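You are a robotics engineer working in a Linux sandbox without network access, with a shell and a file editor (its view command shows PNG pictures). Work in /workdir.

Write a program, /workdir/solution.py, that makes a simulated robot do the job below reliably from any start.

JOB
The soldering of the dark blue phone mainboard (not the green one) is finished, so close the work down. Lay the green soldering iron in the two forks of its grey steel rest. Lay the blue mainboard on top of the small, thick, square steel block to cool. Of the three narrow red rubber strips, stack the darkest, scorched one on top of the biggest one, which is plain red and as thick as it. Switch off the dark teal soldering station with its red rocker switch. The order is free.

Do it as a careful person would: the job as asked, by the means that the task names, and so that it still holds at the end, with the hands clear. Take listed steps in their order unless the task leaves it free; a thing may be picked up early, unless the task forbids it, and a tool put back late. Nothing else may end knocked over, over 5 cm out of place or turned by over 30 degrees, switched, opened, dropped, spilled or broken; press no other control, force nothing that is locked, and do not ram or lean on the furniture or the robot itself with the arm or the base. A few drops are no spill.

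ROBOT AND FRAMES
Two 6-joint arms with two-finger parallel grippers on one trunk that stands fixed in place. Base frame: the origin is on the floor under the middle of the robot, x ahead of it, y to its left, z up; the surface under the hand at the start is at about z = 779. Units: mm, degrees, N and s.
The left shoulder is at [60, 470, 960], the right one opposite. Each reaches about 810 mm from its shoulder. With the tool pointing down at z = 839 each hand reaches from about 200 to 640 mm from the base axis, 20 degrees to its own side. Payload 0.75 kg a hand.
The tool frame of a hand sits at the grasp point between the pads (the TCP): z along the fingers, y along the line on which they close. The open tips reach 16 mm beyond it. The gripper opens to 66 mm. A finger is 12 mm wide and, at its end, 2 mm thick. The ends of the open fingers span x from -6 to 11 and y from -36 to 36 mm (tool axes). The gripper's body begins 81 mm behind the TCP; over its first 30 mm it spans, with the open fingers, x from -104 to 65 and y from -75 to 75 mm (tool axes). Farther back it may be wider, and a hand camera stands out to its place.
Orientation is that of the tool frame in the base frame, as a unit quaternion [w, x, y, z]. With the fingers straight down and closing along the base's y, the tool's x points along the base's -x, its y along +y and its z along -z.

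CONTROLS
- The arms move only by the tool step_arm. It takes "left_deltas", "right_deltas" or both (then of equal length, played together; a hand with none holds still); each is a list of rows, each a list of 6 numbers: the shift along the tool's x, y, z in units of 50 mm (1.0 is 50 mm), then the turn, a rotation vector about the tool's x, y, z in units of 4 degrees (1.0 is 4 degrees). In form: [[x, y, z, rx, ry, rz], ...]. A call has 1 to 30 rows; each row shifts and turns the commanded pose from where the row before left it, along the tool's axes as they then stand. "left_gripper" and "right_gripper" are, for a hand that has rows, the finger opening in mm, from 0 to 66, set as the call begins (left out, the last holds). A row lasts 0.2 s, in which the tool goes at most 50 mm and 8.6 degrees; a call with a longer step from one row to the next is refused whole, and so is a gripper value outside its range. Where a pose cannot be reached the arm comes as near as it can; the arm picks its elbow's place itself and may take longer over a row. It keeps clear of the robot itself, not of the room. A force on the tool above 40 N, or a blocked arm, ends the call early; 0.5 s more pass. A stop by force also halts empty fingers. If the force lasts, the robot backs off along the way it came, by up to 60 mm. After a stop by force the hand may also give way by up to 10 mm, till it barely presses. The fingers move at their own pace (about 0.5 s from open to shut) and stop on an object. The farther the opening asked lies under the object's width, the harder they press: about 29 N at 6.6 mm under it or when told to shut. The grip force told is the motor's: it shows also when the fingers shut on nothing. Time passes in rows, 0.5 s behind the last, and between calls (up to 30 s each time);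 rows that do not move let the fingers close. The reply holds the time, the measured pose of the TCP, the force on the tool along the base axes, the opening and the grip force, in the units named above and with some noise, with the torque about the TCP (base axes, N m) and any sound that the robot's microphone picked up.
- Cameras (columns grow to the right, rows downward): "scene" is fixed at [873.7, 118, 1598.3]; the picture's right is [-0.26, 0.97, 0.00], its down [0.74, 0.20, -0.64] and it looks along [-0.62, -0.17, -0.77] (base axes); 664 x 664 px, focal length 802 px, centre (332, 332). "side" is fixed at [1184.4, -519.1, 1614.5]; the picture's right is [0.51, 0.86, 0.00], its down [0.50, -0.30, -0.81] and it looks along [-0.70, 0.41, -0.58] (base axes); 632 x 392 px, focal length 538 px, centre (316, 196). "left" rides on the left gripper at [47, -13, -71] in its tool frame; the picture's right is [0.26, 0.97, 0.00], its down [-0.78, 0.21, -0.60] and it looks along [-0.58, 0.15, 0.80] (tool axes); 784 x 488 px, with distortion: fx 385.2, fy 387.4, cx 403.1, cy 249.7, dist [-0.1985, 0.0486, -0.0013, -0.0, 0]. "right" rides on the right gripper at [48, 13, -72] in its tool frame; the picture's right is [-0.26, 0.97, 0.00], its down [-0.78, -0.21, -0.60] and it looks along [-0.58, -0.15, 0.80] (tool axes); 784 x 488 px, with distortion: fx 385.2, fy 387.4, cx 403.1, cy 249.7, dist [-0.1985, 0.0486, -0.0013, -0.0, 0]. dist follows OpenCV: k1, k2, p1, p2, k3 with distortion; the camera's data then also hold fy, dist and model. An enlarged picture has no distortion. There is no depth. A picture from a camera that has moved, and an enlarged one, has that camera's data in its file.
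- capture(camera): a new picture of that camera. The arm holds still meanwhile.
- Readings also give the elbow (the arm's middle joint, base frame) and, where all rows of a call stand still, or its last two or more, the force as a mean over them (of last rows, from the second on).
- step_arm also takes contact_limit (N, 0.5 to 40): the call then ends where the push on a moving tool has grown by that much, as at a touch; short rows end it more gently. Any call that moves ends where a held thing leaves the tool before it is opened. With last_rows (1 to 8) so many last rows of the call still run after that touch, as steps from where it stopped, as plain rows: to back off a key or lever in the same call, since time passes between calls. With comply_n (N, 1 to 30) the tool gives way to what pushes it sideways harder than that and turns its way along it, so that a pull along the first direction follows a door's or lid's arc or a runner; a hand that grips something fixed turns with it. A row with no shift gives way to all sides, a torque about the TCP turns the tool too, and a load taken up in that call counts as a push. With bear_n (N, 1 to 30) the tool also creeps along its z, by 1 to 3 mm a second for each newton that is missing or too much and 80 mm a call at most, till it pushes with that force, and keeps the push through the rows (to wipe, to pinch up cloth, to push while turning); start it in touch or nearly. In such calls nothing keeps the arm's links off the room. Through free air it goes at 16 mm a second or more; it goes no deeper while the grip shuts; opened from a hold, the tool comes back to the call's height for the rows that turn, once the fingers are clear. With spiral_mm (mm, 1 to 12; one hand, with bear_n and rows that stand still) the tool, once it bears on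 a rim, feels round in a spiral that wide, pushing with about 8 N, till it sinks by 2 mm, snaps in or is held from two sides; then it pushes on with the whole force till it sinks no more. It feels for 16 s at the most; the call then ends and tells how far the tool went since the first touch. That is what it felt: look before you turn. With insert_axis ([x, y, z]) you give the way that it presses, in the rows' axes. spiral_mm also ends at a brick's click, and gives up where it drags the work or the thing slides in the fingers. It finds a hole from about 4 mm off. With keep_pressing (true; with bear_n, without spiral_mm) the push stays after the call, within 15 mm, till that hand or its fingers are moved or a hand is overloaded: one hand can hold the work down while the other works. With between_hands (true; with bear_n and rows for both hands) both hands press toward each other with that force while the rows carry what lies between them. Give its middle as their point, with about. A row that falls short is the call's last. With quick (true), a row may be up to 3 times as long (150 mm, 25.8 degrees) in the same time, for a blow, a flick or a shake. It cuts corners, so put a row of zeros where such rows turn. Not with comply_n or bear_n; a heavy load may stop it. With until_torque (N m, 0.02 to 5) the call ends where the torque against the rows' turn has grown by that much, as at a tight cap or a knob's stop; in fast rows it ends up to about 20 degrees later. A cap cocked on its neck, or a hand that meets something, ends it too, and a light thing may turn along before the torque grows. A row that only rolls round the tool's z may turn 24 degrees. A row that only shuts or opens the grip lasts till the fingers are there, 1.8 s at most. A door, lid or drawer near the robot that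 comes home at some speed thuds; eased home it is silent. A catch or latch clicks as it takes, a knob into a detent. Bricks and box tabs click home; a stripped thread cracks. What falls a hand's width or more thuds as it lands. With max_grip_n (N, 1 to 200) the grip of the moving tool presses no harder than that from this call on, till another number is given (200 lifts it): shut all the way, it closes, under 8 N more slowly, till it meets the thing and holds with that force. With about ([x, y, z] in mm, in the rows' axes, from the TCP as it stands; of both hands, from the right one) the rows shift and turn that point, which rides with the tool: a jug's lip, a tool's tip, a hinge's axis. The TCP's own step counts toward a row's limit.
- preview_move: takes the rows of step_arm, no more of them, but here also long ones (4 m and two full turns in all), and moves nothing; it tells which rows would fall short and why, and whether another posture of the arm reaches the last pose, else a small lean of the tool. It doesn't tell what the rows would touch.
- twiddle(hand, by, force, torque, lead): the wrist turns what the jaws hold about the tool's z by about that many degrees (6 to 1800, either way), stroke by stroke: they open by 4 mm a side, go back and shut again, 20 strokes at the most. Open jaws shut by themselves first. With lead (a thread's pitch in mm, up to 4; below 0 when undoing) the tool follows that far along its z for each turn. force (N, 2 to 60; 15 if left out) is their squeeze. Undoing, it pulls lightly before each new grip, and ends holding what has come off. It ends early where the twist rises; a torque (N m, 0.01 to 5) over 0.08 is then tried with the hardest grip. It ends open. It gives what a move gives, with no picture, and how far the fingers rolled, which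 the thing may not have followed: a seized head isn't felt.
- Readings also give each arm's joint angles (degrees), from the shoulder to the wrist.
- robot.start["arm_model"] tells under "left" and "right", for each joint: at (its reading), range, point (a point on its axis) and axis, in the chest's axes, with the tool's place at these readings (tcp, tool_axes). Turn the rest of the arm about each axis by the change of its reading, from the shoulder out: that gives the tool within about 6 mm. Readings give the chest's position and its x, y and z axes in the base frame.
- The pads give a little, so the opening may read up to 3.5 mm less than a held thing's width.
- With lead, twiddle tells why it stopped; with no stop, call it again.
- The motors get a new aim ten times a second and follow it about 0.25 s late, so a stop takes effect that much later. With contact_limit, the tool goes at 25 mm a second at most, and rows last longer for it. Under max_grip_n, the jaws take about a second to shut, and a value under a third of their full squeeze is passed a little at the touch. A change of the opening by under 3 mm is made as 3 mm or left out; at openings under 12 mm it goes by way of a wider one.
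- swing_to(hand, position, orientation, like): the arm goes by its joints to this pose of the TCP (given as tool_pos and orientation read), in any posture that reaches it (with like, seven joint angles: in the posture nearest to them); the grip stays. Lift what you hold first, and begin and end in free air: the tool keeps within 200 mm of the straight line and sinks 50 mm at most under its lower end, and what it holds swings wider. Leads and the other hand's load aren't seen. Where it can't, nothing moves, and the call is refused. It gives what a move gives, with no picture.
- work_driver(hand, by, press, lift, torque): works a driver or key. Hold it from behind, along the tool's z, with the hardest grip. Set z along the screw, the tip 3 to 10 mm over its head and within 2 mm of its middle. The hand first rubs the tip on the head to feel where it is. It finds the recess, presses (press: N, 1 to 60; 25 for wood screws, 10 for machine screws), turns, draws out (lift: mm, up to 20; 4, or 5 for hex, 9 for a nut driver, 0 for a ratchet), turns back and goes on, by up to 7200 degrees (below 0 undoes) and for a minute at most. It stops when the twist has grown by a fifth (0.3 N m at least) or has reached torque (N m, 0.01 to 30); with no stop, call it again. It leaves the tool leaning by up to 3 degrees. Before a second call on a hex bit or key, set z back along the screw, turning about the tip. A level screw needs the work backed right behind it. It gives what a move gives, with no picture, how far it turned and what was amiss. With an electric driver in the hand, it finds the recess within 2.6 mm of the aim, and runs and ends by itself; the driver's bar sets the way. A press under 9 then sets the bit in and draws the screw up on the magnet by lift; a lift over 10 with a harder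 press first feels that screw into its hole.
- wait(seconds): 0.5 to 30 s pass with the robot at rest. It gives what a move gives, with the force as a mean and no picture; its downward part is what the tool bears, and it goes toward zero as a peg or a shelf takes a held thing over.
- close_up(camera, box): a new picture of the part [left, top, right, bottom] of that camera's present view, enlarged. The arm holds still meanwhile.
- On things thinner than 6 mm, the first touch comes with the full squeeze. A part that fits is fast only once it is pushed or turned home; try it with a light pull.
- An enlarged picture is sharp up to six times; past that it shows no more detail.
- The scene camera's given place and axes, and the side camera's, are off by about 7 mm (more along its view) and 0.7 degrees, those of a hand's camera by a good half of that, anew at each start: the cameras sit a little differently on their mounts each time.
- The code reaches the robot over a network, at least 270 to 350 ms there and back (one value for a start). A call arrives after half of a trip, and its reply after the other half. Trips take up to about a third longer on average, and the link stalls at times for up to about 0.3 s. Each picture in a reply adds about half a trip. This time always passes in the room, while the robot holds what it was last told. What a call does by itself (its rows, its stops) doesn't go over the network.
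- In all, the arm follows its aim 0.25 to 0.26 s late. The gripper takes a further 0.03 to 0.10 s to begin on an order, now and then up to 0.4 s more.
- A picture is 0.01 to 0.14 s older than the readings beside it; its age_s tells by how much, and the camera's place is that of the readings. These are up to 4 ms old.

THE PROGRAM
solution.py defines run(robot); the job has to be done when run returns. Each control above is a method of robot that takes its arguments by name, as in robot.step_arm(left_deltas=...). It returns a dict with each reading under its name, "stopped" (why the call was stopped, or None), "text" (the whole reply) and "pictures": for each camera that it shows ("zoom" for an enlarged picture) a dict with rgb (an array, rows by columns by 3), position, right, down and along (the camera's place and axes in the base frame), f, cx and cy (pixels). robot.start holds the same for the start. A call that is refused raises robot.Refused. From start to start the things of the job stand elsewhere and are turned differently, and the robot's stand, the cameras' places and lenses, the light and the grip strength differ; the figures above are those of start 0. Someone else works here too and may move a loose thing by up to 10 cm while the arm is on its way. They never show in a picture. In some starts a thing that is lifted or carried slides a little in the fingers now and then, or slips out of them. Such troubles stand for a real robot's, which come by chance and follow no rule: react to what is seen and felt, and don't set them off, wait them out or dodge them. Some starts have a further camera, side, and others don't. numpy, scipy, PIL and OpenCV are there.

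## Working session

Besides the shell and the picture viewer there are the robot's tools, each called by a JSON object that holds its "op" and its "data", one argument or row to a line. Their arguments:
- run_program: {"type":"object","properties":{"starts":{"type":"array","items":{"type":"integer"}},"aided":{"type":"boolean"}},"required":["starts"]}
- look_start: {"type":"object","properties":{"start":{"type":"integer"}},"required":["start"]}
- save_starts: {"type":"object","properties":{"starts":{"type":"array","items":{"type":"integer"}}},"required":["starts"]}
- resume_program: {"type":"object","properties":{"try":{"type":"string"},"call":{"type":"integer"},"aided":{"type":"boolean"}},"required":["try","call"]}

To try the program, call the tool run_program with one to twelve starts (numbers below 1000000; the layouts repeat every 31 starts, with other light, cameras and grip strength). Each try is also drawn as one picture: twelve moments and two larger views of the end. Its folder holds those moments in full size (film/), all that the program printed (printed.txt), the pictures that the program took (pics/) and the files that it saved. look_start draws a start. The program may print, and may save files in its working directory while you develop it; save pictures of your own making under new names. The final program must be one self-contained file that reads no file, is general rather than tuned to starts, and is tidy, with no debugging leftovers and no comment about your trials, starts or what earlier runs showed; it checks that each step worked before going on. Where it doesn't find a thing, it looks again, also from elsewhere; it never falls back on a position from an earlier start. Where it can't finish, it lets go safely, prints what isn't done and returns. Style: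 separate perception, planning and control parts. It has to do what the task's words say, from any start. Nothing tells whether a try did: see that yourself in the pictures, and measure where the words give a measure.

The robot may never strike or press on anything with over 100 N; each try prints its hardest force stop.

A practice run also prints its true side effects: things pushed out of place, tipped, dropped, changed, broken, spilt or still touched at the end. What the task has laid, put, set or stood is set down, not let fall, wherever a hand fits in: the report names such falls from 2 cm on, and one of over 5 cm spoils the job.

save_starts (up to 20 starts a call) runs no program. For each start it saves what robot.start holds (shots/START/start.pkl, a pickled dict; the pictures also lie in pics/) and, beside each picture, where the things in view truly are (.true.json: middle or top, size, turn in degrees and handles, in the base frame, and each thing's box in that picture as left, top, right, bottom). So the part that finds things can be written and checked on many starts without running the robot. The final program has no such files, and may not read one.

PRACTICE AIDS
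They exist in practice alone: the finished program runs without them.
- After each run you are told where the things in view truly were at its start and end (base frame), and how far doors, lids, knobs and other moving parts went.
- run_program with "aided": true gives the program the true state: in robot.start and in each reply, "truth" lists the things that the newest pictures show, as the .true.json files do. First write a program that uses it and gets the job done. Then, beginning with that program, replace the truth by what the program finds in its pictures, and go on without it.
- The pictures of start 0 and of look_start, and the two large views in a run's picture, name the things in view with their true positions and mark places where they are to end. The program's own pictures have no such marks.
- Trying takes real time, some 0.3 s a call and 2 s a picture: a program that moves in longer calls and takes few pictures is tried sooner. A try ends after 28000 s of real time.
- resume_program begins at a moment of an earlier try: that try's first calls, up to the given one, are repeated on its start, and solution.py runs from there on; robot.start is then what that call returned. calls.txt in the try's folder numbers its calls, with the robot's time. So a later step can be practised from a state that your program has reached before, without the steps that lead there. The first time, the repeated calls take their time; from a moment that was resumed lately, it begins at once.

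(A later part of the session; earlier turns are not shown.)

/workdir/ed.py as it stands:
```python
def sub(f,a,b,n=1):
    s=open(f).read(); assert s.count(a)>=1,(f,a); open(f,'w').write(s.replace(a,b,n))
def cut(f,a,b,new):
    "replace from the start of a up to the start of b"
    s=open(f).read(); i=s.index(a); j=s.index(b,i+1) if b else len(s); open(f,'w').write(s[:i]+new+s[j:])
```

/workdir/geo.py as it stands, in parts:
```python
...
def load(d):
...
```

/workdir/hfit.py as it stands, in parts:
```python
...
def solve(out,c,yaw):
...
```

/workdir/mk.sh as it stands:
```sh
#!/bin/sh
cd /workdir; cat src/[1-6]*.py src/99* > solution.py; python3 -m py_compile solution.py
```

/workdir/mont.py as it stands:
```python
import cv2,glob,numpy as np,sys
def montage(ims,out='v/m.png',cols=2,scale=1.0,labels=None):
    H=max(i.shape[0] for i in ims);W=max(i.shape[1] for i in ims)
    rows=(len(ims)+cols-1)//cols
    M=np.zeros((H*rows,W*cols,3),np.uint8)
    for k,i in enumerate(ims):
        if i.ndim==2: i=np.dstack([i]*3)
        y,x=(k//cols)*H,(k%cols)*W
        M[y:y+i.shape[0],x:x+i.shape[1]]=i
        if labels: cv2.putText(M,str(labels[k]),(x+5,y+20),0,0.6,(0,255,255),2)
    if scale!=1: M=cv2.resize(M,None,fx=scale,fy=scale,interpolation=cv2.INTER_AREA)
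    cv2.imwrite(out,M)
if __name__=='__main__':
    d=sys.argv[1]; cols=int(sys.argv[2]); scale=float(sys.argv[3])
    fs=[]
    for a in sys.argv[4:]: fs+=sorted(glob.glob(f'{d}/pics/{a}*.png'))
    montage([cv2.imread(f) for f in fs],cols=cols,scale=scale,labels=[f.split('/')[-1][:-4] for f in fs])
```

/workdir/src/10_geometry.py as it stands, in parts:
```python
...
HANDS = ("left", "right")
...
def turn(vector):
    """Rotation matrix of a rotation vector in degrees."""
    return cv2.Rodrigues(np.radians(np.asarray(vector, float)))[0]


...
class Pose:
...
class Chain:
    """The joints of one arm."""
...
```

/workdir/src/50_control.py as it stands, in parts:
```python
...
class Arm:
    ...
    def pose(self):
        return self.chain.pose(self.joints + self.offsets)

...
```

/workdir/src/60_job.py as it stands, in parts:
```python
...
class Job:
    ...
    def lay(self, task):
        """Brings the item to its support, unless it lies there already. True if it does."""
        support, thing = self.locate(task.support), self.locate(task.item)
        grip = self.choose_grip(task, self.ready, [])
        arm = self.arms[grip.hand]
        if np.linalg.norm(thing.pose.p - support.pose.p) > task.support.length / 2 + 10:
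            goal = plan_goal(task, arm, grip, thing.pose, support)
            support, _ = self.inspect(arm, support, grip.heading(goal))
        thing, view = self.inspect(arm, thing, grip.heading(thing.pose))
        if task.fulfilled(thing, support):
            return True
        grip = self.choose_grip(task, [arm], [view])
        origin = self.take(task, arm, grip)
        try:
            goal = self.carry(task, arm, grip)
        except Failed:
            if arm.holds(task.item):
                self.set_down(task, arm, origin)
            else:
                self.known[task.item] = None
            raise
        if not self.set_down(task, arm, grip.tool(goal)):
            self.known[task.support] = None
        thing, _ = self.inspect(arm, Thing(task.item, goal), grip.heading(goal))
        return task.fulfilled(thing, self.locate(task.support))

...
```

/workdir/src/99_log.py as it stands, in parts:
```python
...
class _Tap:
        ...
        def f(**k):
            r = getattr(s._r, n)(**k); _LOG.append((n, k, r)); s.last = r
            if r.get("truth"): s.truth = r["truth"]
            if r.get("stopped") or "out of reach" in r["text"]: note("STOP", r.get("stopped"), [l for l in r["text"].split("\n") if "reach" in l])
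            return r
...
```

```bash
cd /workdir && python3 - <<'E'
from ed import *
sub('/workdir/src/60_job.py',"> task.support.length / 2 + 10:","> (task.item.length + task.support.length) / 2 - 5:")
E
./mk.sh
```

```text
(no output)
```

{"op": "run_program", "data": {
  "starts": [0,1,2],
  "aided": true
}}

```text
start 0: the program ran to its end; ended at 813 s after 442 calls; force stops 0; side effects: none; picture: runs/009_start0/film.png
truly, at the start (base frame, mm): soldering iron middle [321.0, 3.0, 795.0], turned -101.0 degrees; iron rest top [347.0, -155.0, 804.0], turned -90.0 degrees; blue phone mainboard middle [324.0, 135.0, 790.0], turned -90.0 degrees; steel bench block middle [331.0, 217.0, 793.0], turned -90.0 degrees; scorched rubber block middle [361.0, 125.0, 792.0], turned -90.0 degrees; long rubber block middle [417.0, 225.0, 787.0], turned 0.0 degrees; soldering station switch middle [606.0, -118.0, 830.0], turned to 12.0 degrees (shut -12.0, open 12.0); iron rest middle [347.0, -155.0, 800.0], turned 0.0 degrees; wide rubber offcut middle [390.0, -54.0, 785.0], turned 0.0 degrees; flat file middle [412.0, -52.0, 789.0], turned -83.0 degrees; tin heat shield middle [392.0, 23.0, 788.0], turned -90.0 degrees; tweezers arm middle [411.0, 23.0, 793.0], turned to -0.0 degrees (shut 0.0, open 5.0); curved tweezers middle [413.0, 32.0, 792.0], turned -55.0 degrees; black key flex middle [441.0, -50.0, 783.0], turned -94.0 degrees; red soldering pad middle [372.0, 70.0, 785.0], turned -92.0 degrees; charging board middle [353.0, 264.0, 781.0], turned -28.0 degrees
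truly, at the end (base frame, mm): soldering iron middle [346.0, -137.0, 811.0], turned -90.0 degrees; iron rest top [347.0, -155.0, 804.0], turned -90.0 degrees; blue phone mainboard middle [325.0, 217.0, 805.0], turned -89.0 degrees; steel bench block middle [331.0, 217.0, 793.0], turned -90.0 degrees; scorched rubber block middle [418.0, 228.0, 794.0], turned 176.0 degrees; long rubber block middle [418.0, 225.0, 787.0], turned -1.0 degrees; soldering station switch middle [606.0, -118.0, 830.0], turned to -12.0 degrees (shut -12.0, open 12.0); heating plate switch middle [357.0, -582.0, 827.0], turned to -12.0 degrees (shut -12.0, open 12.0); heating plate dial middle [355.0, -515.0, 836.0], turned to 0.0 degrees (shut 0.0, open 240.0); charger switch middle [540.0, 575.0, 987.0], turned to -12.0 degrees (shut -12.0, open 12.0); cut piece of backlight plate middle [312.0, 470.0, 780.0], turned -24.0 degrees; motors drawer middle [127.0, -851.0, 844.0], slid to 0.0 (shut 0.0, open 110.0); screen heating plate middle [450.0, -540.0, 806.0], turned -90.0 degrees; earbud case lid middle [368.0, 416.0, 823.0], turned to -0.0 degrees (shut 0.0, open 105.0); sponge middle [375.0, 770.0, 792.0]; lid middle [360.0, 940.0, 923.0], turned -90.0 degrees
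truly, parts that move: soldering station switch turns from -12 (shut) to 12 (open) degrees: 12 at the start, -12 to 12 on the way, -12 at the end; tweezers arm turns from 0 (shut) to 5 (open) degrees: -0 at the start, -0 to -0 on the way, -0 at the end; heating plate switch turns from -12 (shut) to 12 (open) degrees: -12 at the start, -12 to -12 on the way, -12 at the end; heating plate dial turns from 0 (shut) to 240 (open) degrees: 0 at the start, 0 to 0 on the way, 0 at the end; charger switch turns from -12 (shut) to 12 (open) degrees: -12 at the start, -12 to -12 on the way, -12 at the end; earbud case lid turns from 0 (shut) to 105 (open) degrees: -0 at the start, -0 to -0 on the way, -0 at the end; curing box lid turns from 0 (shut) to 100 (open) degrees: -0 at the start, -0 to -0 on the way, -0 at the end; curing box button slides from 0 (shut) to 2 (open) mm: -0 at the start, -0 to -0 on the way, -0 at the end
Trouble: the iron rest is not where it was
Trouble: something is in the fingers' way beside the soldering iron
Trouble: something is in the fingers' way beside the soldering iron
Trouble: something is in the fingers' way beside the soldering iron
Trouble: the fingers missed the soldering iron
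Trouble: the fingers missed the soldering iron
Trouble: the fingers missed the scorched strip
Trouble: the biggest strip is not where it was
Trouble: the blue mainboard is not where it was
Trouble: the blue mainboard is not where it was
Trouble: the blue mainboard is not where it was
Trouble: the blue mainboard is not where it was
Trouble: the fingers missed the soldering iron
Trouble: something is in the fingers' way beside the soldering iron
All done.

start 1: the program ran to its end; ended at 812 s after 464 calls; force stops 0; side effects: none; picture: runs/009_start1/film.png
truly, at the start (base frame, mm): soldering iron middle [271.0, -47.0, 795.0], turned -101.0 degrees; iron rest top [297.0, -205.0, 804.0], turned -90.0 degrees; blue phone mainboard middle [274.0, 85.0, 790.0], turned -90.0 degrees; steel bench block middle [281.0, 167.0, 793.0], turned -90.0 degrees; scorched rubber block middle [311.0, 75.0, 792.0], turned -90.0 degrees; long rubber block middle [367.0, 175.0, 787.0], turned 0.0 degrees; soldering station switch middle [556.0, -168.0, 830.0], turned to 12.0 degrees (shut -12.0, open 12.0); flat file middle [362.0, -102.0, 789.0], turned -83.0 degrees; wide rubber offcut middle [340.0, -104.0, 785.0], turned 0.0 degrees; black key flex middle [391.0, -100.0, 783.0], turned -94.0 degrees; tweezers arm middle [361.0, -27.0, 793.0], turned to -0.0 degrees (shut 0.0, open 5.0); curved tweezers middle [363.0, -18.0, 792.0], turned -55.0 degrees; iron rest middle [297.0, -205.0, 800.0], turned 0.0 degrees; tin heat shield middle [342.0, -27.0, 788.0], turned -90.0 degrees; tan supply lead middle [365.0, 328.0, 845.0]; connector bracket middle [411.0, -84.0, 784.0], turned -98.0 degrees
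truly, at the end (base frame, mm): soldering iron middle [296.0, -183.0, 811.0], turned -90.0 degrees; iron rest top [297.0, -205.0, 804.0], turned -90.0 degrees; blue phone mainboard middle [283.0, 165.0, 805.0], turned -89.0 degrees; steel bench block middle [281.0, 167.0, 793.0], turned -90.0 degrees; scorched rubber block middle [366.0, 174.0, 794.0], turned -2.0 degrees; long rubber block middle [368.0, 175.0, 787.0], turned 0.0 degrees; soldering station switch middle [556.0, -168.0, 830.0], turned to -12.0 degrees (shut -12.0, open 12.0); heating plate dial middle [305.0, -565.0, 836.0], turned to 0.0 degrees (shut 0.0, open 240.0); heating plate switch middle [307.0, -632.0, 827.0], turned to -12.0 degrees (shut -12.0, open 12.0); sponge middle [325.0, 720.0, 792.0]; screen heating plate middle [400.0, -590.0, 806.0], turned -90.0 degrees; green antenna board middle [237.0, 436.0, 782.0], turned -60.0 degrees; distilled water bottle middle [310.0, 890.0, 854.0], turned -90.0 degrees; cut piece of backlight plate middle [262.0, 420.0, 780.0], turned -24.0 degrees; earbud case lid middle [318.0, 366.0, 823.0], turned to -0.0 degrees (shut 0.0, open 105.0); green phone mainboard middle [325.0, -430.0, 782.0], turned -82.0 degrees
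truly, parts that move: soldering station switch turns from -12 (shut) to 12 (open) degrees: 12 at the start, -12 to 12 on the way, -12 at the end; tweezers arm turns from 0 (shut) to 5 (open) degrees: -0 at the start, -0 to -0 on the way, -0 at the end; charger switch turns from -12 (shut) to 12 (open) degrees: -12 at the start, -12 to -12 on the way, -12 at the end; heating plate dial turns from 0 (shut) to 240 (open) degrees: 0 at the start, 0 to 0 on the way, 0 at the end; heating plate switch turns from -12 (shut) to 12 (open) degrees: -12 at the start, -12 to -12 on the way, -12 at the end; earbud case lid turns from 0 (shut) to 105 (open) degrees: -0 at the start, -0 to -0 on the way, -0 at the end; curing box lid turns from 0 (shut) to 100 (open) degrees: -0 at the start, -0 to -0 on the way, -0 at the end; curing box button slides from 0 (shut) to 2 (open) mm: -0 at the start, -0 to -0 on the way, -0 at the end
Trouble: the iron rest is not where it was
Trouble: the fingers missed the scorched strip
Trouble: something is in the fingers' way beside the scorched strip
Trouble: something is in the fingers' way beside the scorched strip
Trouble: the fingers missed the scorched strip
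Trouble: the fingers missed the scorched strip
Trouble: the fingers missed the scorched strip
Trouble: something is in the fingers' way beside the blue mainboard
Trouble: something is in the fingers' way beside the blue mainboard
Trouble: something is in the fingers' way beside the blue mainboard
Trouble: something is in the fingers' way beside the blue mainboard
Trouble: something is in the fingers' way beside the blue mainboard
Trouble: something is in the fingers' way beside the blue mainboard
Trouble: the fingers missed the blue mainboard
All done.

start 2: the program ran to its end; ended at 1381 s after 770 calls; force stops 0; side effects: none; picture: runs/009_start2/film.png
truly, at the start (base frame, mm): soldering iron middle [271.0, 3.0, 795.0], turned -101.0 degrees; iron rest top [297.0, -155.0, 804.0], turned -90.0 degrees; blue phone mainboard middle [274.0, 135.0, 790.0], turned -90.0 degrees; steel bench block middle [281.0, 217.0, 793.0], turned -90.0 degrees; scorched rubber block middle [311.0, 125.0, 792.0], turned -90.0 degrees; long rubber block middle [367.0, 225.0, 787.0], turned 0.0 degrees; soldering station switch middle [556.0, -118.0, 830.0], turned to 12.0 degrees (shut -12.0, open 12.0); wide rubber offcut middle [340.0, -54.0, 785.0], turned 0.0 degrees; iron rest middle [297.0, -155.0, 800.0], turned 0.0 degrees; flat file middle [362.0, -52.0, 789.0], turned -83.0 degrees; curing box lid middle [384.0, -221.0, 815.0], turned to -0.0 degrees (shut 0.0, open 100.0); tin heat shield middle [342.0, 23.0, 788.0], turned -90.0 degrees; tweezers arm middle [361.0, 23.0, 793.0], turned to -0.0 degrees (shut 0.0, open 5.0); black key flex middle [391.0, -50.0, 783.0], turned -94.0 degrees; curved tweezers middle [363.0, 32.0, 792.0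], turned -55.0 degrees; small lithium cell middle [391.0, 19.0, 790.0], turned -140.0 degrees
truly, at the end (base frame, mm): soldering iron middle [296.0, -134.0, 811.0], turned -90.0 degrees; iron rest top [297.0, -155.0, 804.0], turned -90.0 degrees; blue phone mainboard middle [282.0, 208.0, 805.0], turned -90.0 degrees; steel bench block middle [281.0, 217.0, 793.0], turned -90.0 degrees; scorched rubber block middle [370.0, 224.0, 794.0], turned 176.0 degrees; long rubber block middle [367.0, 225.0, 787.0], turned 0.0 degrees; soldering station switch middle [556.0, -118.0, 830.0], turned to -12.0 degrees (shut -12.0, open 12.0); heating plate switch middle [307.0, -582.0, 827.0], turned to -12.0 degrees (shut -12.0, open 12.0); heating plate dial middle [305.0, -515.0, 836.0], turned to 0.0 degrees (shut 0.0, open 240.0); screen heating plate middle [400.0, -540.0, 806.0], turned -90.0 degrees; earbud case lid middle [318.0, 416.0, 823.0], turned to -0.0 degrees (shut 0.0, open 105.0); cut piece of backlight plate middle [262.0, 470.0, 780.0], turned -24.0 degrees; red supply lead middle [338.0, 390.0, 832.0]; white supply lead middle [351.0, 380.0, 844.0]; earbud charging case middle [318.0, 416.0, 808.0], turned -112.0 degrees; beige supply lead middle [359.0, 388.0, 840.0]
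truly, parts that move: soldering station switch turns from -12 (shut) to 12 (open) degrees: 12 at the start, -12 to 12 on the way, -12 at the end; curing box lid turns from 0 (shut) to 100 (open) degrees: -0 at the start, -0 to -0 on the way, -0 at the end; tweezers arm turns from 0 (shut) to 5 (open) degrees: -0 at the start, -0 to -0 on the way, -0 at the end; heating plate switch turns from -12 (shut) to 12 (open) degrees: -12 at the start, -12 to -12 on the way, -12 at the end; heating plate dial turns from 0 (shut) to 240 (open) degrees: 0 at the start, 0 to 0 on the way, 0 at the end; earbud case lid turns from 0 (shut) to 105 (open) degrees: -0 at the start, -0 to -0 on the way, -0 at the end; curing box button slides from 0 (shut) to 2 (open) mm: -0 at the start, -0 to -0 on the way, -0 at the end; middle mat lid turns from 0 (shut) to 130 (open) degrees: -0 at the start, -0 to -0 on the way, -0 at the end
Trouble: something is in the fingers' way beside the soldering iron
Trouble: the fingers missed the soldering iron
Trouble: the iron rest is not where it was
Trouble: the right arm stopped short: stopped in row 2 (right hand): the held thing left the tool; the commanded pose is now the measured one
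Trouble: the fingers missed the soldering iron
Trouble: something is in the fingers' way beside the scorched strip
Trouble: something is in the fingers' way beside the scorched strip
Trouble: the left arm stopped short: stopped in row 3 (left hand): the held thing left the tool; the commanded pose is now the measured one
Trouble: the left arm stopped short: stopped in row 4 (left hand): the held thing left the tool; the commanded pose is now the measured one
Trouble: the fingers missed the blue mainboard
Trouble: the fingers missed the blue mainboard
Trouble: the steel block is not where it was
Trouble: the steel block is not where it was
Trouble: the steel block is nowhere to be seen
Trouble: the steel block is not where it was
Trouble: the steel block is not where it was
Trouble: the steel block is nowhere to be seen
Trouble: the steel block is not where it was
Not done: the mainboard on the block
```

```bash
cd /workdir && cut -c1-210 runs/009_start0/notes.txt | head -120
```

```text
20 calib left [(107, 124), (112, 140), (98, 127), (84, 106)] [ 1.4  0.2  0.3 -4.  -1.9  3.4] [ 8.2  3.3 -0.8  0.7  0.6 -0.3]
31 calib right [(107, 124), (121, 140), (107, 127), (86, 106), (72, 87), (64, 72), (65, 72), (31, 50)] [-0.5  0.3 -0.3  0.8  1.4 -0.7] [ 4.7 -4.4 -0.1  0.8  0.6 -0.7]
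31   first soldering iron [314.3 -24.4 794.3] yaw 79 tilt 0 score 0.83 shown 1.00 (0.95 0.79 1.00)
31   first iron rest [ 344.  -155.2  784. ] yaw 90 tilt 0 score 0.46 shown 1.00 (0.72 0.65 0.80)
31   first scorched strip [360.9 124.3 796. ] yaw 88 tilt 0 score 0.76 shown 1.00 (0.87 0.87 0.95)
31   first biggest strip [418.  223.7 790. ] yaw 176 tilt 0 score 0.69 shown 1.00 (0.84 0.84 0.90)
31   first blue mainboard [324.  134.3 790. ] yaw 89 tilt 0 score 0.58 shown 1.00 (0.87 0.83 0.75)
31   first steel block [332.4 216.2 803. ] yaw -0 tilt 0 score 0.72 shown 1.00 (0.87 0.74 0.98)
31   first station's rocker [ 606.1 -121.7  833. ] yaw -0 tilt 0 score 0.49 shown 1.00 (0.84 0.71 0.70)
31   grip Grip(hand='right', hold=array([10. ,  0. , -5.1]), facing=-1, lean=0) [0. 0. 0. 0.]
33   confirm iron rest [ 343.9 -155.9  784. ] yaw 90 tilt 0 score 0.52 shown 1.00 (0.81 0.68 0.79)
35   confirm soldering iron [311.8 -25.4 789.3] yaw 79 tilt 0 score 0.95 shown 1.00 (0.97 0.97 1.00)
35   placed [138.1  31.6 -21.   11.1   0. ]
35   grip Grip(hand='right', hold=array([10. ,  0. , -5.1]), facing=-1, lean=0) [0.8 0.9 0.8 1.9]
37   confirm soldering iron [312.  -28.5 789.3] yaw 78 tilt 0 score 0.97 shown 0.93 (0.97 0.98 1.00)
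42   confirm soldering iron [311.4 -28.1 789.3] yaw 78 tilt 0 score 0.96 shown 0.92 (0.97 0.98 1.00)
47   touch [-0.  -0.3 -1.3  2. ] at 4.8 [-1.7 -1.6 -4.8 -0.2  0.2 -0.2]
52   no touch [0.6 1.8 0.9] at 0.9 [-0.2 -0.1 -0.9 -0.2  0.3 -0.1]
53   confirm soldering iron [311.7 -30.  789.3] yaw 78 tilt 0 score 0.95 shown 0.94 (0.96 0.98 1.00)
54   shut 10.4 29.2
58   held soldering iron [ 342.7 -109.4  831.8] yaw 89 tilt 0 score 0.98 shown 0.79 (0.99 0.99 1.00)
58   hold [11.3 -0.5 -0.6] [ 0.5  0.6 -0.3] 10.4
58   peek iron rest [ 343.6 -156.9  784. ] yaw 89 tilt 0 score 0.43 shown 0.12 (0.69 0.87 0.68)
58   confirm iron rest [ 343.6 -156.9  784. ] yaw 89 tilt 0 score 0.43 shown 0.12 (0.69 0.87 0.68)
67   touch [ 0.1 -1.2  0.4  1.   2.5] at 0.5 [-0.1 -1.4 -0.5 -0.2  0.2 -0. ]
69 TROUBLE the iron rest is not where it was
78   search iron rest [ 343.4 -155.9  784. ] yaw 90 tilt 0 score 0.49 shown 1.00 (0.78 0.65 0.80)
78   grip Grip(hand='right', hold=array([10. ,  0. , -5.1]), facing=-1, lean=0) [0. 0. 0. 0.]
81   confirm iron rest [ 343.1 -156.1  784. ] yaw 89 tilt 0 score 0.49 shown 1.00 (0.80 0.64 0.78)
83   confirm soldering iron [310.8 -22.9 794.3] yaw 79 tilt 0 score 0.83 shown 1.00 (0.94 0.81 1.00)
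83   placed [140.7  32.2 -16.   10.5   0. ]
83   grip Grip(hand='right', hold=array([20. ,  0. , -5.1]), facing=-1, lean=0) [1.  1.3 0.9 2.2]
85   confirm soldering iron [310.7 -21.7 794.3] yaw 79 tilt 0 score 0.97 shown 0.97 (0.99 0.98 1.00)
89   confirm soldering iron [310.5 -21.  794.3] yaw 79 tilt 0 score 0.97 shown 1.00 (0.98 0.98 1.00)
93   touch [-0.7 -0.2  1.2] at 5.4 [ 1.2 -0.  -5.4  0.1 -0.2  0.2]
93 TROUBLE something is in the fingers' way beside the soldering iron
94   grip Grip(hand='right', hold=array([10. ,  0. , -5.1]), facing=-1, lean=0) [0. 0. 3. 0.]
96   confirm iron rest [ 342.9 -156.1  784. ] yaw 90 tilt 0 score 0.51 shown 1.00 (0.81 0.68 0.78)
98   confirm soldering iron [310.3 -24.4 789.3] yaw 79 tilt 0 score 0.94 shown 1.00 (0.97 0.95 1.00)
98   placed [139.2  32.2 -21.   10.6   0. ]
98   grip Grip(hand='right', hold=array([10. ,  0. , -5.1]), facing=-1, lean=0) [0.9 1.2 3.8 2. ]
100   confirm soldering iron [310.  -26.4 789.3] yaw 79 tilt 0 score 0.97 shown 0.93 (0.97 0.99 1.00)
102   confirm soldering iron [309.8 -26.4 789.3] yaw 79 tilt 0 score 0.95 shown 0.92 (0.96 0.98 1.00)
106   touch [1.1 1.1 2.5] at 6.7 [-0.5 -1.2 -6.7 -0.2 -0.2  0.4]
106 TROUBLE something is in the fingers' way beside the soldering iron
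107   grip Grip(hand='right', hold=array([ 0. ,  0. , -5.1]), facing=1, lean=0) [3. 0. 3. 0.]
110   confirm iron rest [ 344.  -155.5  784. ] yaw 89 tilt 0 score 0.49 shown 1.00 (0.82 0.81 0.67)
112   confirm soldering iron [311.7 -21.  794.3] yaw 79 tilt 0 score 0.94 shown 1.00 (0.97 0.96 1.00)
112   placed [142.1  32.  -16.   10.8   0. ]
112   grip Grip(hand='right', hold=array([ 0. ,  0. , -5.1]), facing=1, lean=0) [3.8 1.  3.7 1.7]
114   confirm soldering iron [311.8 -19.8 794.3] yaw 79 tilt 0 score 0.99 shown 0.84 (0.99 0.99 1.00)
119   confirm soldering iron [312.1 -19.7 794.3] yaw 78 tilt 0 score 0.98 shown 0.85 (0.99 0.99 1.00)
121   touch [2.7] at 9.7 [-2.  -0.9 -9.7 -0.2 -0.   0.3]
121 TROUBLE something is in the fingers' way beside the soldering iron
122   grip Grip(hand='right', hold=array([-10. ,   0. ,  -5.1]), facing=1, lean=0) [3. 3. 3. 0.]
124   confirm iron rest [ 344.1 -155.6  784. ] yaw 90 tilt 0 score 0.48 shown 1.00 (0.83 0.83 0.64)
126   confirm soldering iron [311.5 -21.3 794.3] yaw 79 tilt 0 score 0.95 shown 1.00 (0.97 0.96 1.00)
126   placed [141.9  32.2 -16.   10.8   0. ]
126   grip Grip(hand='right', hold=array([-10. ,   0. ,  -5.1]), facing=1, lean=0) [3.8 4.1 3.7 1.7]
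128   confirm soldering iron [312.6 -19.7 794.3] yaw 79 tilt 0 score 0.98 shown 0.93 (0.99 0.99 1.00)
130   confirm soldering iron [312.5 -19.3 794.3] yaw 79 tilt 0 score 0.98 shown 0.92 (0.99 0.99 1.00)
135   touch [-0.5 -0.8 -0.8  1.7] at 4.5 [-1.2 -1.2 -4.5  0.1 -0.1 -0.2]
140   no touch [1.  2.1 0.9] at 0.9 [-0.4 -1.1 -0.9 -0.2  0.2 -0.3]
141   confirm soldering iron [312.3 -19.6 794.3] yaw 79 tilt 0 score 0.97 shown 0.91 (0.98 0.99 1.00)
142   shut 0.0 23.2
143 TROUBLE the fingers missed the soldering iron
144   grip Grip(hand='right', hold=array([-10. ,   0. ,  -5.1]), facing=1, lean=0) [3. 3. 3. 1.]
146   confirm iron rest [ 344.6 -155.7  784. ] yaw 90 tilt 0 score 0.47 shown 1.00 (0.82 0.82 0.64)
148   confirm soldering iron [312.7 -21.3 794.3] yaw 78 tilt 0 score 0.94 shown 1.00 (0.97 0.94 1.00)
148   placed [141.9  31.5 -16.   11.1   0. ]
148   grip Grip(hand='right', hold=array([-10. ,   0. ,  -5.1]), facing=1, lean=0) [3.7 3.9 3.7 2.6]
150   confirm soldering iron [312.9 -19.7 794.3] yaw 78 tilt 0 score 0.98 shown 0.92 (0.98 0.99 1.00)
155   confirm soldering iron [312.5 -19.8 794.3] yaw 78 tilt 0 score 0.98 shown 0.92 (0.99 0.99 1.00)
160   touch [ 1.3  1.5 -1.   0.5] at 3.0 [ 0.1 -0.8 -3.  -0.1  0.  -0.3]
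164   touch [1.  2.7] at 4.2 [-1.2 -0.8 -4.2 -0.1  0.1  0. ]
165   confirm soldering iron [312.6 -19.7 794.3] yaw 78 tilt 0 score 0.97 shown 0.91 (0.98 0.99 1.00)
166   shut 0.0 22.3
167 TROUBLE the fingers missed the soldering iron
170   marks [[ 603.  -119.9  833. ]
 [ 608.9 -120.   833. ]]
170 glow 0.6528732814220053
170   lit True
172   marks [[ 603.6 -119.   833. ]
 [ 609.7 -119.5  833. ]]
172   ring [ 601.  -120.   835.8] 0.2845399131675755
176   press 3 [ 2.7 -0.8  3.5  0.  -0.5  0.1] click
179   marks [[ 599.7 -120.3  833. ]
 [ 608.5 -120.3  833. ]]
179 glow 0.2852519375984892
179   grip Grip(hand='left', hold=array([-33. ,   0. ,  -6.2]), facing=1, lean=0) [6. 6. 6. 3. 6. 0. 6.]
184   confirm biggest strip [417.6 223.5 790. ] yaw 176 tilt 0 score 0.73 shown 1.00 (0.91 0.82 0.90)
186   confirm scorched strip [360.3 123.8 796. ] yaw 88 tilt 0 score 0.58 shown 1.00 (0.84 0.55 0.95)
186   placed [ 49.6 103.7  -2.   87.3   0. ]
186   grip Grip(hand='left', hold=array([-33. ,   0. ,  -6.2]), facing=1, lean=0) [8.  8.2 7.9 4.6 7.7 1.1 8. ]
188   confirm scorched strip [360.3 124.5 796. ] yaw 88 tilt 0 score 0.79 shown 1.00 (0.91 0.84 0.95)
191   confirm scorched strip [360.2 123.8 796. ] yaw 88 tilt 0 score 0.77 shown 1.00 (0.89 0.83 0.96)
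196   touch [ 0.8 -0.3 -1.4 -0. ] at 2.8 [-0.  -0.5 -2.8 -0.  -0.2  0.1]
201   touch [ 1.3 -1.7  0.4] at 0.4 [-0.7 -0.1 -0.4 -0.1 -0.1 -0.2]
202   confirm scorched strip [359.4 124.1 796. ] yaw 89 tilt 0 score 0.73 shown 1.00 (0.85 0.83 0.96)
203   shut 0.0 14.1
204 TROUBLE the fingers missed the scorched strip
205   grip Grip(hand='left', hold=array([-33. ,   0. ,  -6.2]), facing=1, lean=0) [6. 6. 6. 3. 6. 1. 6.]
207   confirm biggest strip [417.6 222.7 790. ] yaw 176 tilt 0 score 0.74 shown 1.00 (0.90 0.84 0.91)
209   confirm scorched strip [359.7 124.9 796. ] yaw 88 tilt 0 score 0.59 shown 1.00 (0.84 0.56 0.96)
209   placed [ 50.2 102.1  -2.   87.2   0. ]
209   grip Grip(hand='left', hold=array([-33. ,   0. ,  -6.2]), facing=1, lean=0) [7.9 8.2 7.9 5.  7.7 2.1 7.9]
211   confirm scorched strip [359.6 123.9 796. ] yaw 89 tilt 0 score 0.78 shown 1.00 (0.90 0.85 0.95)
213   confirm scorched strip [360.1 124.  796. ] yaw 88 tilt 0 score 0.77 shown 1.00 (0.90 0.83 0.95)
221   touch [ 0.1 -0.1 -0.3 -0.5 -0.3 -1.3  1.5] at -0.5 [-0.7  1.7  0.5  0.2  0.   0. ]
226   no touch [ 0.4 -0.8  0.2] at 0.2 [-0.3 -0.6 -0.2  0.1  0.   0.1]
227   confirm scorched strip [359.8 124.  796. ] yaw 89 tilt 0 score 0.77 shown 1.00 (0.88 0.85 0.96)
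228   shut 24.3 13.7
231   held scorched strip [382. 176. 831.] yaw -4 tilt 1 score 0.55 shown 0.93 (0.84 0.46 0.97)
231   hold [-31.8   0.6  -4.7] [-0.2  0.7 -0.2] 24.2
231   peek biggest strip [418.  222.6 790. ] yaw 175 tilt 0 score 0.76 shown 0.14 (0.92 0.83 0.92)
231   confirm biggest strip [418.  222.6 790. ] yaw 175 tilt 0 score 0.76 shown 0.14 (0.92 0.83 0.92)
239   touch [ 0.7 -1.2 -0.6  0.6  1.7] at -0.3 [-2.1  2.3  0.3  0.6  0.2 -0.2]
241 TROUBLE the biggest strip is not where it was
250   search biggest strip [417.6 222.2 790. ] yaw 175 tilt 0 score 0.73 shown 1.00 (0.89 0.87 0.90)
250   grip Grip(hand='left', hold=array([-33. ,   0. ,  -6.2]), facing=1, lean=0) [6. 6. 6. 3. 6. 1. 6.]
```

```bash
cd /workdir && cat > jl.py <<'E'
from dev import *
np.set_printoptions(precision=2)
L=pickle.load(open(sys.argv[1]+'/log.pkl','rb')); hand=sys.argv[2]; a,b=int(sys.argv[3]),int(sys.argv[4])
S=L[0][2]; ch=Chain(S['arm_model'][hand],np.array(S['chest position']))
J=lambda r:np.array(r[hand+'_joint angles'])[ch.used]
aim=ch.pose(J(S)); q=J(S); last=q
for i,(n,k,r) in enumerate(L):
    if n=='step_arm' and hand+'_deltas' in k:
        for row in k[hand+'_deltas']:
            aim=aim@Pose(np.array(row[:3])*50,turn(np.array(row[3:])*4))
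        if r['stopped']: aim=ch.pose(J(r))
        q2=ch.solve(aim,J(r))
        if a<=i<=b: print(i,len(k[hand+'_deltas']),'daim',q2-q,'dq',J(r)-last,'lag',q2-J(r),'z %.1f'%ch.pose(J(r)).p[2],'F',r[hand+'_ft_force'])
        q=q2; last=J(r)
E
python3 jl.py runs/009_start0 right 38 54; python3 jl.py runs/009_start0 left 213 227
```

```text
38 1 daim [-0.62 -0.05  2.05 -0.01 -2.71 -0.04] dq [-0.3 -0.4  2.4  0.2 -3.2  0.2] lag [-0.21 -1.86  0.66 -0.11 -0.34  0.12] z 829.4 F [9.8, 19.5, -4.0]
39 5 daim [ 0.07  2.41 -1.23 -0.3   0.83 -0.4 ] dq [-0.1  0.  -0.3 -0.3  0.5 -0.2] lag [-0.04  0.55 -0.27 -0.11 -0.01 -0.08] z 830.9 F [-10.9, -19.0, 0.3]
40 2 daim [ 0.38  0.35  1.18  0.37 -0.72 -0.04] dq [ 0.3  0.2  0.6  0.2 -0.7  0.1] lag [ 0.04  0.71  0.31  0.06 -0.02 -0.22] z 826.2 F [4.3, 5.5, 5.3]
41 2 daim [-0.49  0.11 -1.44 -0.37  0.97 -0.14] dq [-0.3  0.2 -0.6  0.   0.7 -0.3] lag [-0.16  0.61 -0.53 -0.31  0.25 -0.07] z 827.2 F [-12.4, -20.1, 1.2]
43 6 daim [ 0.6   1.21  1.77 -0.11 -2.55  0.6 ] dq [ 0.4  1.2  0.7 -0.3 -2.1  0.6] lag [ 0.04  0.62  0.54 -0.12 -0.2  -0.07] z 813.1 F [3.5, 5.7, 6.7]
44 2 daim [-0.51  0.46  0.18  0.44 -0.57 -0.65] dq [-0.2  0.3  0.5  0.2 -0.7 -0.3] lag [-0.27  0.79  0.21  0.12 -0.07 -0.42] z 808.1 F [2.2, 4.8, 5.7]
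45 5 daim [ 0.05  0.13 -1.05 -0.01 -0.02 -0.06] dq [ 0.   0.5 -0.6  0.1  0.2 -0.1] lag [-0.22  0.42 -0.24  0.01 -0.29 -0.38] z 806.4 F [-11.0, -18.4, 1.6]
46 5 daim [ 0.05 -0.07  1.14 -0.29 -0.34  0.04] dq [-0.1  0.   0.5  0.  -0.4  0. ] lag [-0.08  0.35  0.4  -0.28 -0.22 -0.33] z 804.0 F [6.5, 12.6, 6.3]
47 5 daim [ 0.31  0.06 -1.06  0.   -0.18  0.04] dq [ 0.1  0.1 -0.6 -0.2  0.  -0.2] lag [ 0.13  0.31 -0.05 -0.08 -0.4  -0.09] z 806.0 F [-8.9, -16.1, 2.2]
48 7 daim [ 0.05 -3.23 -0.03  0.3   2.55  0.37] dq [ 0.1 -1.  -0.1  0.2  2.2  0.3] lag [ 0.08 -1.92  0.01  0.02 -0.05 -0.02] z 815.4 F [1.8, 4.7, -8.1]
49 1 daim [-0.05  0.05  0.75 -0.37 -1.41 -0.06] dq [ 0.  -0.2  0.2  0.  -0.8  0. ] lag [ 0.02 -1.68  0.56 -0.36 -0.66 -0.08] z 816.3 F [9.9, 18.1, -3.9]
50 11 daim [-0.05  2.64  0.2  -0.11 -0.74 -0.06] dq [ 0.   0.2  0.8 -0.5 -1.4  0.2] lag [-0.03  0.76 -0.04  0.04  0.   -0.33] z 810.8 F [-3.0, -6.1, 2.7]
51 2 daim [-0.05  0.14 -1.05  0.3   0.41 -0.33] dq [ 0.   0.4 -0.7  0.3  0.5 -0.5] lag [-0.09  0.5  -0.39  0.04 -0.09 -0.16] z 810.5 F [-10.4, -19.2, 1.3]
52 5 daim [-0.05  0.14  1.15  0.   -0.79  0.4 ] dq [ 0.   0.   0.5 -0.1 -0.6  0.3] lag [-0.14  0.64  0.26  0.14 -0.28 -0.06] z 808.1 F [2.7, 7.4, 5.0]
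54 2 daim [ 0.  0. -0.  0.  0. -0.] dq [0.  0.1 0.1 0.  0.  0. ] lag [-0.14  0.54  0.16  0.14 -0.28 -0.06] z 806.7 F [-1.9, -3.4, 6.4]
214 5 daim [-0.01  1.35  0.47 -0.06 -1.9  -0.66] dq [ 0.1  1.3  0.6 -0.2 -2.2  0. ] lag [ 0.13  0.46  0.6   0.15 -0.37 -0.21] z 820.4 F [2.0, -1.4, 5.1]
215 2 daim [-0.4   0.54  0.02  0.34 -0.46 -0.2 ] dq [-0.1  0.5  0.1  0.1 -0.5 -0.3] lag [-0.17  0.5   0.51  0.4  -0.33 -0.11] z 815.8 F [-1.1, -1.1, 5.2]
216 1 daim [-0.01  0.15 -0.03  0.04 -0.07  0.4 ] dq [-0.1  0.2  0.   0.2  0.   0. ] lag [-0.07  0.45  0.48  0.24 -0.41  0.29] z 814.2 F [-0.5, 0.4, 4.2]
217 1 daim [ 0.41  0.15  0.02 -0.34 -0.33 -0.  ] dq [ 0.1  0.2  0.  -0.2 -0.2  0.2] lag [ 0.23  0.4   0.5   0.1  -0.54  0.09] z 812.5 F [-0.9, 2.5, 4.5]
218 1 daim [-0.01  0.15  0.06  0.04 -0.2  -0.4 ] dq [ 0.1  0.2  0.  -0.1 -0.2  0. ] lag [ 0.13  0.36  0.56  0.24 -0.54 -0.31] z 810.8 F [-1.6, 1.8, 4.6]
219 1 daim [-0.39  0.06  0.2   0.26 -0.2  -0.  ] dq [-0.1  0.1  0.1  0.3 -0.5 -0.5] lag [-0.17  0.32  0.66  0.2  -0.24  0.19] z 809.5 F [1.7, -3.7, 5.0]
220 1 daim [-0.01  0.25  0.05 -0.3   0.02  0.4 ] dq [-0.1  0.2  0.2 -0.3 -0.1  0.5] lag [-0.07  0.37  0.51  0.2  -0.11  0.09] z 806.9 F [-0.6, -0.2, 4.6]
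221 5 daim [ 0.41  0.07 -1.07  0.3  -0.08 -0.4 ] dq [ 0.1  0.1 -0.5  0.3  0.1 -0.2] lag [ 0.23  0.34 -0.06  0.2  -0.29 -0.11] z 808.3 F [-10.1, 12.6, 2.7]
222 8 daim [-0.01 -3.57 -0.51 -0.3   2.32  0.4 ] dq [ 0.1 -1.7 -0.5 -0.2  2.1  0.4] lag [ 0.13 -1.53 -0.07  0.1  -0.07 -0.11] z 824.8 F [5.9, -6.1, -5.8]
223 8 daim [-0.39  2.58  1.52  0.04 -1.29 -0.61] dq [-0.2  0.4  1.2 -0.1 -1.5 -0.8] lag [-0.07  0.65  0.25  0.24  0.14  0.09] z 816.0 F [2.0, -3.4, 4.7]
224 5 daim [ 0.47  0.59 -1.4   0.29  0.07  0.75] dq [ 0.2  1.  -1.3  0.1  0.7  0.6] lag [ 0.2   0.23  0.15  0.42 -0.49  0.24] z 813.5 F [-10.4, 12.5, -0.5]
225 6 daim [-0.4  -1.95  1.15  0.04 -0.43 -0.4 ] dq [ 0.   0.   0.6  0.2 -0.6  0. ] lag [-0.2  -1.72  0.7   0.26 -0.31 -0.16] z 810.9 F [10.6, -12.5, -3.7]
226 1 daim [ 0.   -0.07  0.05 -0.34 -0.2  -0.  ] dq [-0.2 -0.2  0.5 -0.1 -0.6 -0.3] lag [ 0.   -1.59  0.25  0.02  0.09  0.14] z 810.3 F [12.4, -15.0, -5.2]
```

```bash
cd /workdir && cat > jl2.py <<'E'
from dev import *
np.set_printoptions(precision=2)
for run in sys.argv[1:]:
  L=pickle.load(open(run+'/log.pkl','rb'))
  for hand in HANDS:
    S=L[0][2]; ch=Chain(S['arm_model'][hand],np.array(S['chest position']))
    J=lambda r:np.array(r[hand+'_joint angles'])[ch.used]
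    aim=ch.pose(J(S)); last=J(S); D=[]; E=[]
    for i,(n,k,r) in enumerate(L):
        if n=='step_arm' and hand+'_deltas' in k:
            for row in k[hand+'_deltas']: aim=aim@Pose(np.array(row[:3])*50,turn(np.array(row[3:])*4))
            if r['stopped']: aim=ch.pose(J(r))
            q2=ch.solve(aim,J(r))
            if q2 is not None and 812<ch.pose(J(r)).p[2]<900: D.append(np.r_[J(r)-last,q2-J(r)])
            last=J(r); E.append(np.array(r[hand+'_tool_pos'])-ch.pose(J(r)).p)
    D=np.array(D); E=np.array(E); print(run,hand,len(D),'pos-fk',E.mean(0),E.std(0))
    for j in range(6):
        out=[]
        for lo,hi in ((-99,-1.5),(-1.5,-0.15),(0.15,1.5),(1.5,99)):
            m=(D[:,j]>lo)&(D[:,j]<hi); out.append('%5.2f±%.2f(%3d)'%(np.median(D[m,6+j]),D[m,6+j].std(),m.sum()) if m.any() else '-'*15)
        print('  ',j,*out)
E
python3 jl2.py runs/009_start{0,1,2}
```

```text
runs/009_start0 left 71 pos-fk [ 0.11 -0.03  0.03] [0.23 0.25 0.26]
   0 -0.22±0.04(  5) -0.10±0.07(  8)  0.18±0.08( 11)  0.18±0.00(  1)
   1 -1.57±0.19( 12) -1.46±0.21(  3)  0.47±0.12( 34)  0.56±0.08(  5)
   2 -0.33±0.14(  7) -0.36±0.28( 12)  0.37±0.20( 22)  0.30±0.20( 10)
   3 ---------------  0.09±0.20( 16)  0.20±0.24( 18) ---------------
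   4 -0.07±0.27( 19) -0.01±0.26( 25)  0.14±0.30(  6)  0.15±0.19( 11)
   5 -0.06±0.20(  4) -0.04±0.20( 15)  0.20±0.19( 20) ---------------
runs/009_start0 right 105 pos-fk [ 0.11 -0.16  0.16] [0.29 0.25 0.31]
   0 -0.33±0.05( 12) -0.22±0.09( 13)  0.02±0.07(  9)  0.04±0.08(  8)
   1 -1.63±0.30( 22) -1.83±0.93( 15)  0.73±0.13( 32)  0.80±0.15( 11)
   2 -0.63±0.44( 14) -0.56±0.26( 15) -0.02±0.28( 31)  0.26±0.26( 23)
   3 --------------- -0.00±0.22( 22)  0.01±0.22( 37) -0.57±0.00(  1)
   4 -0.20±0.26( 37) -0.11±0.22( 31)  0.12±0.23(  9) -0.06±0.30( 13)
   5 -0.20±0.15( 11) -0.09±0.20( 23)  0.10±0.15( 24)  0.26±0.20(  7)
runs/009_start1 left 164 pos-fk [-0.05  0.12 -0.02] [0.25 0.26 0.29]
   0 -0.19±0.05(  5) -0.10±0.12( 36)  0.12±0.09( 38) -0.09±0.08(  2)
   1 -1.53±0.24( 16) -1.85±0.27( 12)  0.64±0.18( 69)  0.68±0.17( 12)
   2 -0.10±0.06(  4) -0.12±0.22( 45)  0.46±0.20( 62)  0.56±0.26( 21)
   3 ---------------  0.22±0.17( 24)  0.31±0.16( 34) ---------------
   4 -0.35±0.24( 48) -0.28±0.22( 61)  0.02±0.21( 17) -0.02±0.11( 11)
   5 -0.21±0.03(  3) -0.02±0.31( 44)  0.12±0.21( 48)  0.01±0.34(  4)
runs/009_start1 right 49 pos-fk [-0.16  0.08 -0.04] [0.23 0.22 0.26]
   0 -0.11±0.07(  6) -0.05±0.09( 12)  0.19±0.11(  9)  0.07±0.08(  2)
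   1 -1.53±0.29( 10) -1.63±0.22(  5)  0.69±0.17( 18)  0.67±0.19(  6)
   2 -0.11±0.12(  8) -0.14±0.10( 10)  0.53±0.18( 11)  0.41±0.16( 11)
   3 ---------------  0.08±0.29( 12)  0.31±0.20( 10) -0.25±0.00(  1)
   4 -0.27±0.16( 16) -0.31±0.26( 14)  0.02±0.08(  4)  0.10±0.16(  8)
   5 -0.32±0.22(  6) -0.25±0.20( 10) -0.18±0.22(  9) -0.19±0.00(  1)
runs/009_start2 left 74 pos-fk [0.   0.17 0.31] [0.22 0.24 0.27]
   0 -0.31±0.14(  6) -0.12±0.18( 19)  0.02±0.12( 15) -0.21±0.00(  1)
   1 -1.31±0.47( 16) -1.29±0.11(  6)  0.74±0.13( 31)  0.80±0.13(  9)
   2 -0.32±0.21(  6) -0.24±0.19( 15)  0.27±0.24( 29)  0.35±0.16( 13)
   3 ---------------  0.05±0.25( 18)  0.08±0.18( 23) ---------------
   4 -0.19±0.26( 29) -0.21±0.19( 25) -0.13±0.19(  3) -0.03±0.17( 12)
   5 -0.49±0.27(  8) -0.07±0.29( 19) -0.03±0.24( 23) ---------------
runs/009_start2 right 88 pos-fk [0.04 0.11 0.21] [0.27 0.25 0.29]
   0 -0.11±0.13( 11) -0.20±0.12( 10)  0.02±0.14(  8)  0.12±0.08(  7)
   1 -1.21±0.40( 16) -1.63±0.52( 12)  0.61±0.25( 25)  0.71±0.23( 15)
   2 -0.58±0.34( 16) -0.13±0.35( 16)  0.29±0.36( 24)  0.15±0.22( 20)
   3 --------------- -0.02±0.53( 16)  0.07±0.45( 24) -0.58±0.00(  1)
   4 -0.03±0.24( 32) -0.09±0.28( 17) -0.05±0.29(  8)  0.18±0.26( 19)
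   5 -0.03±0.27( 11) -0.38±0.41( 16)  0.04±0.36( 14)  0.26±0.20(  6)
```

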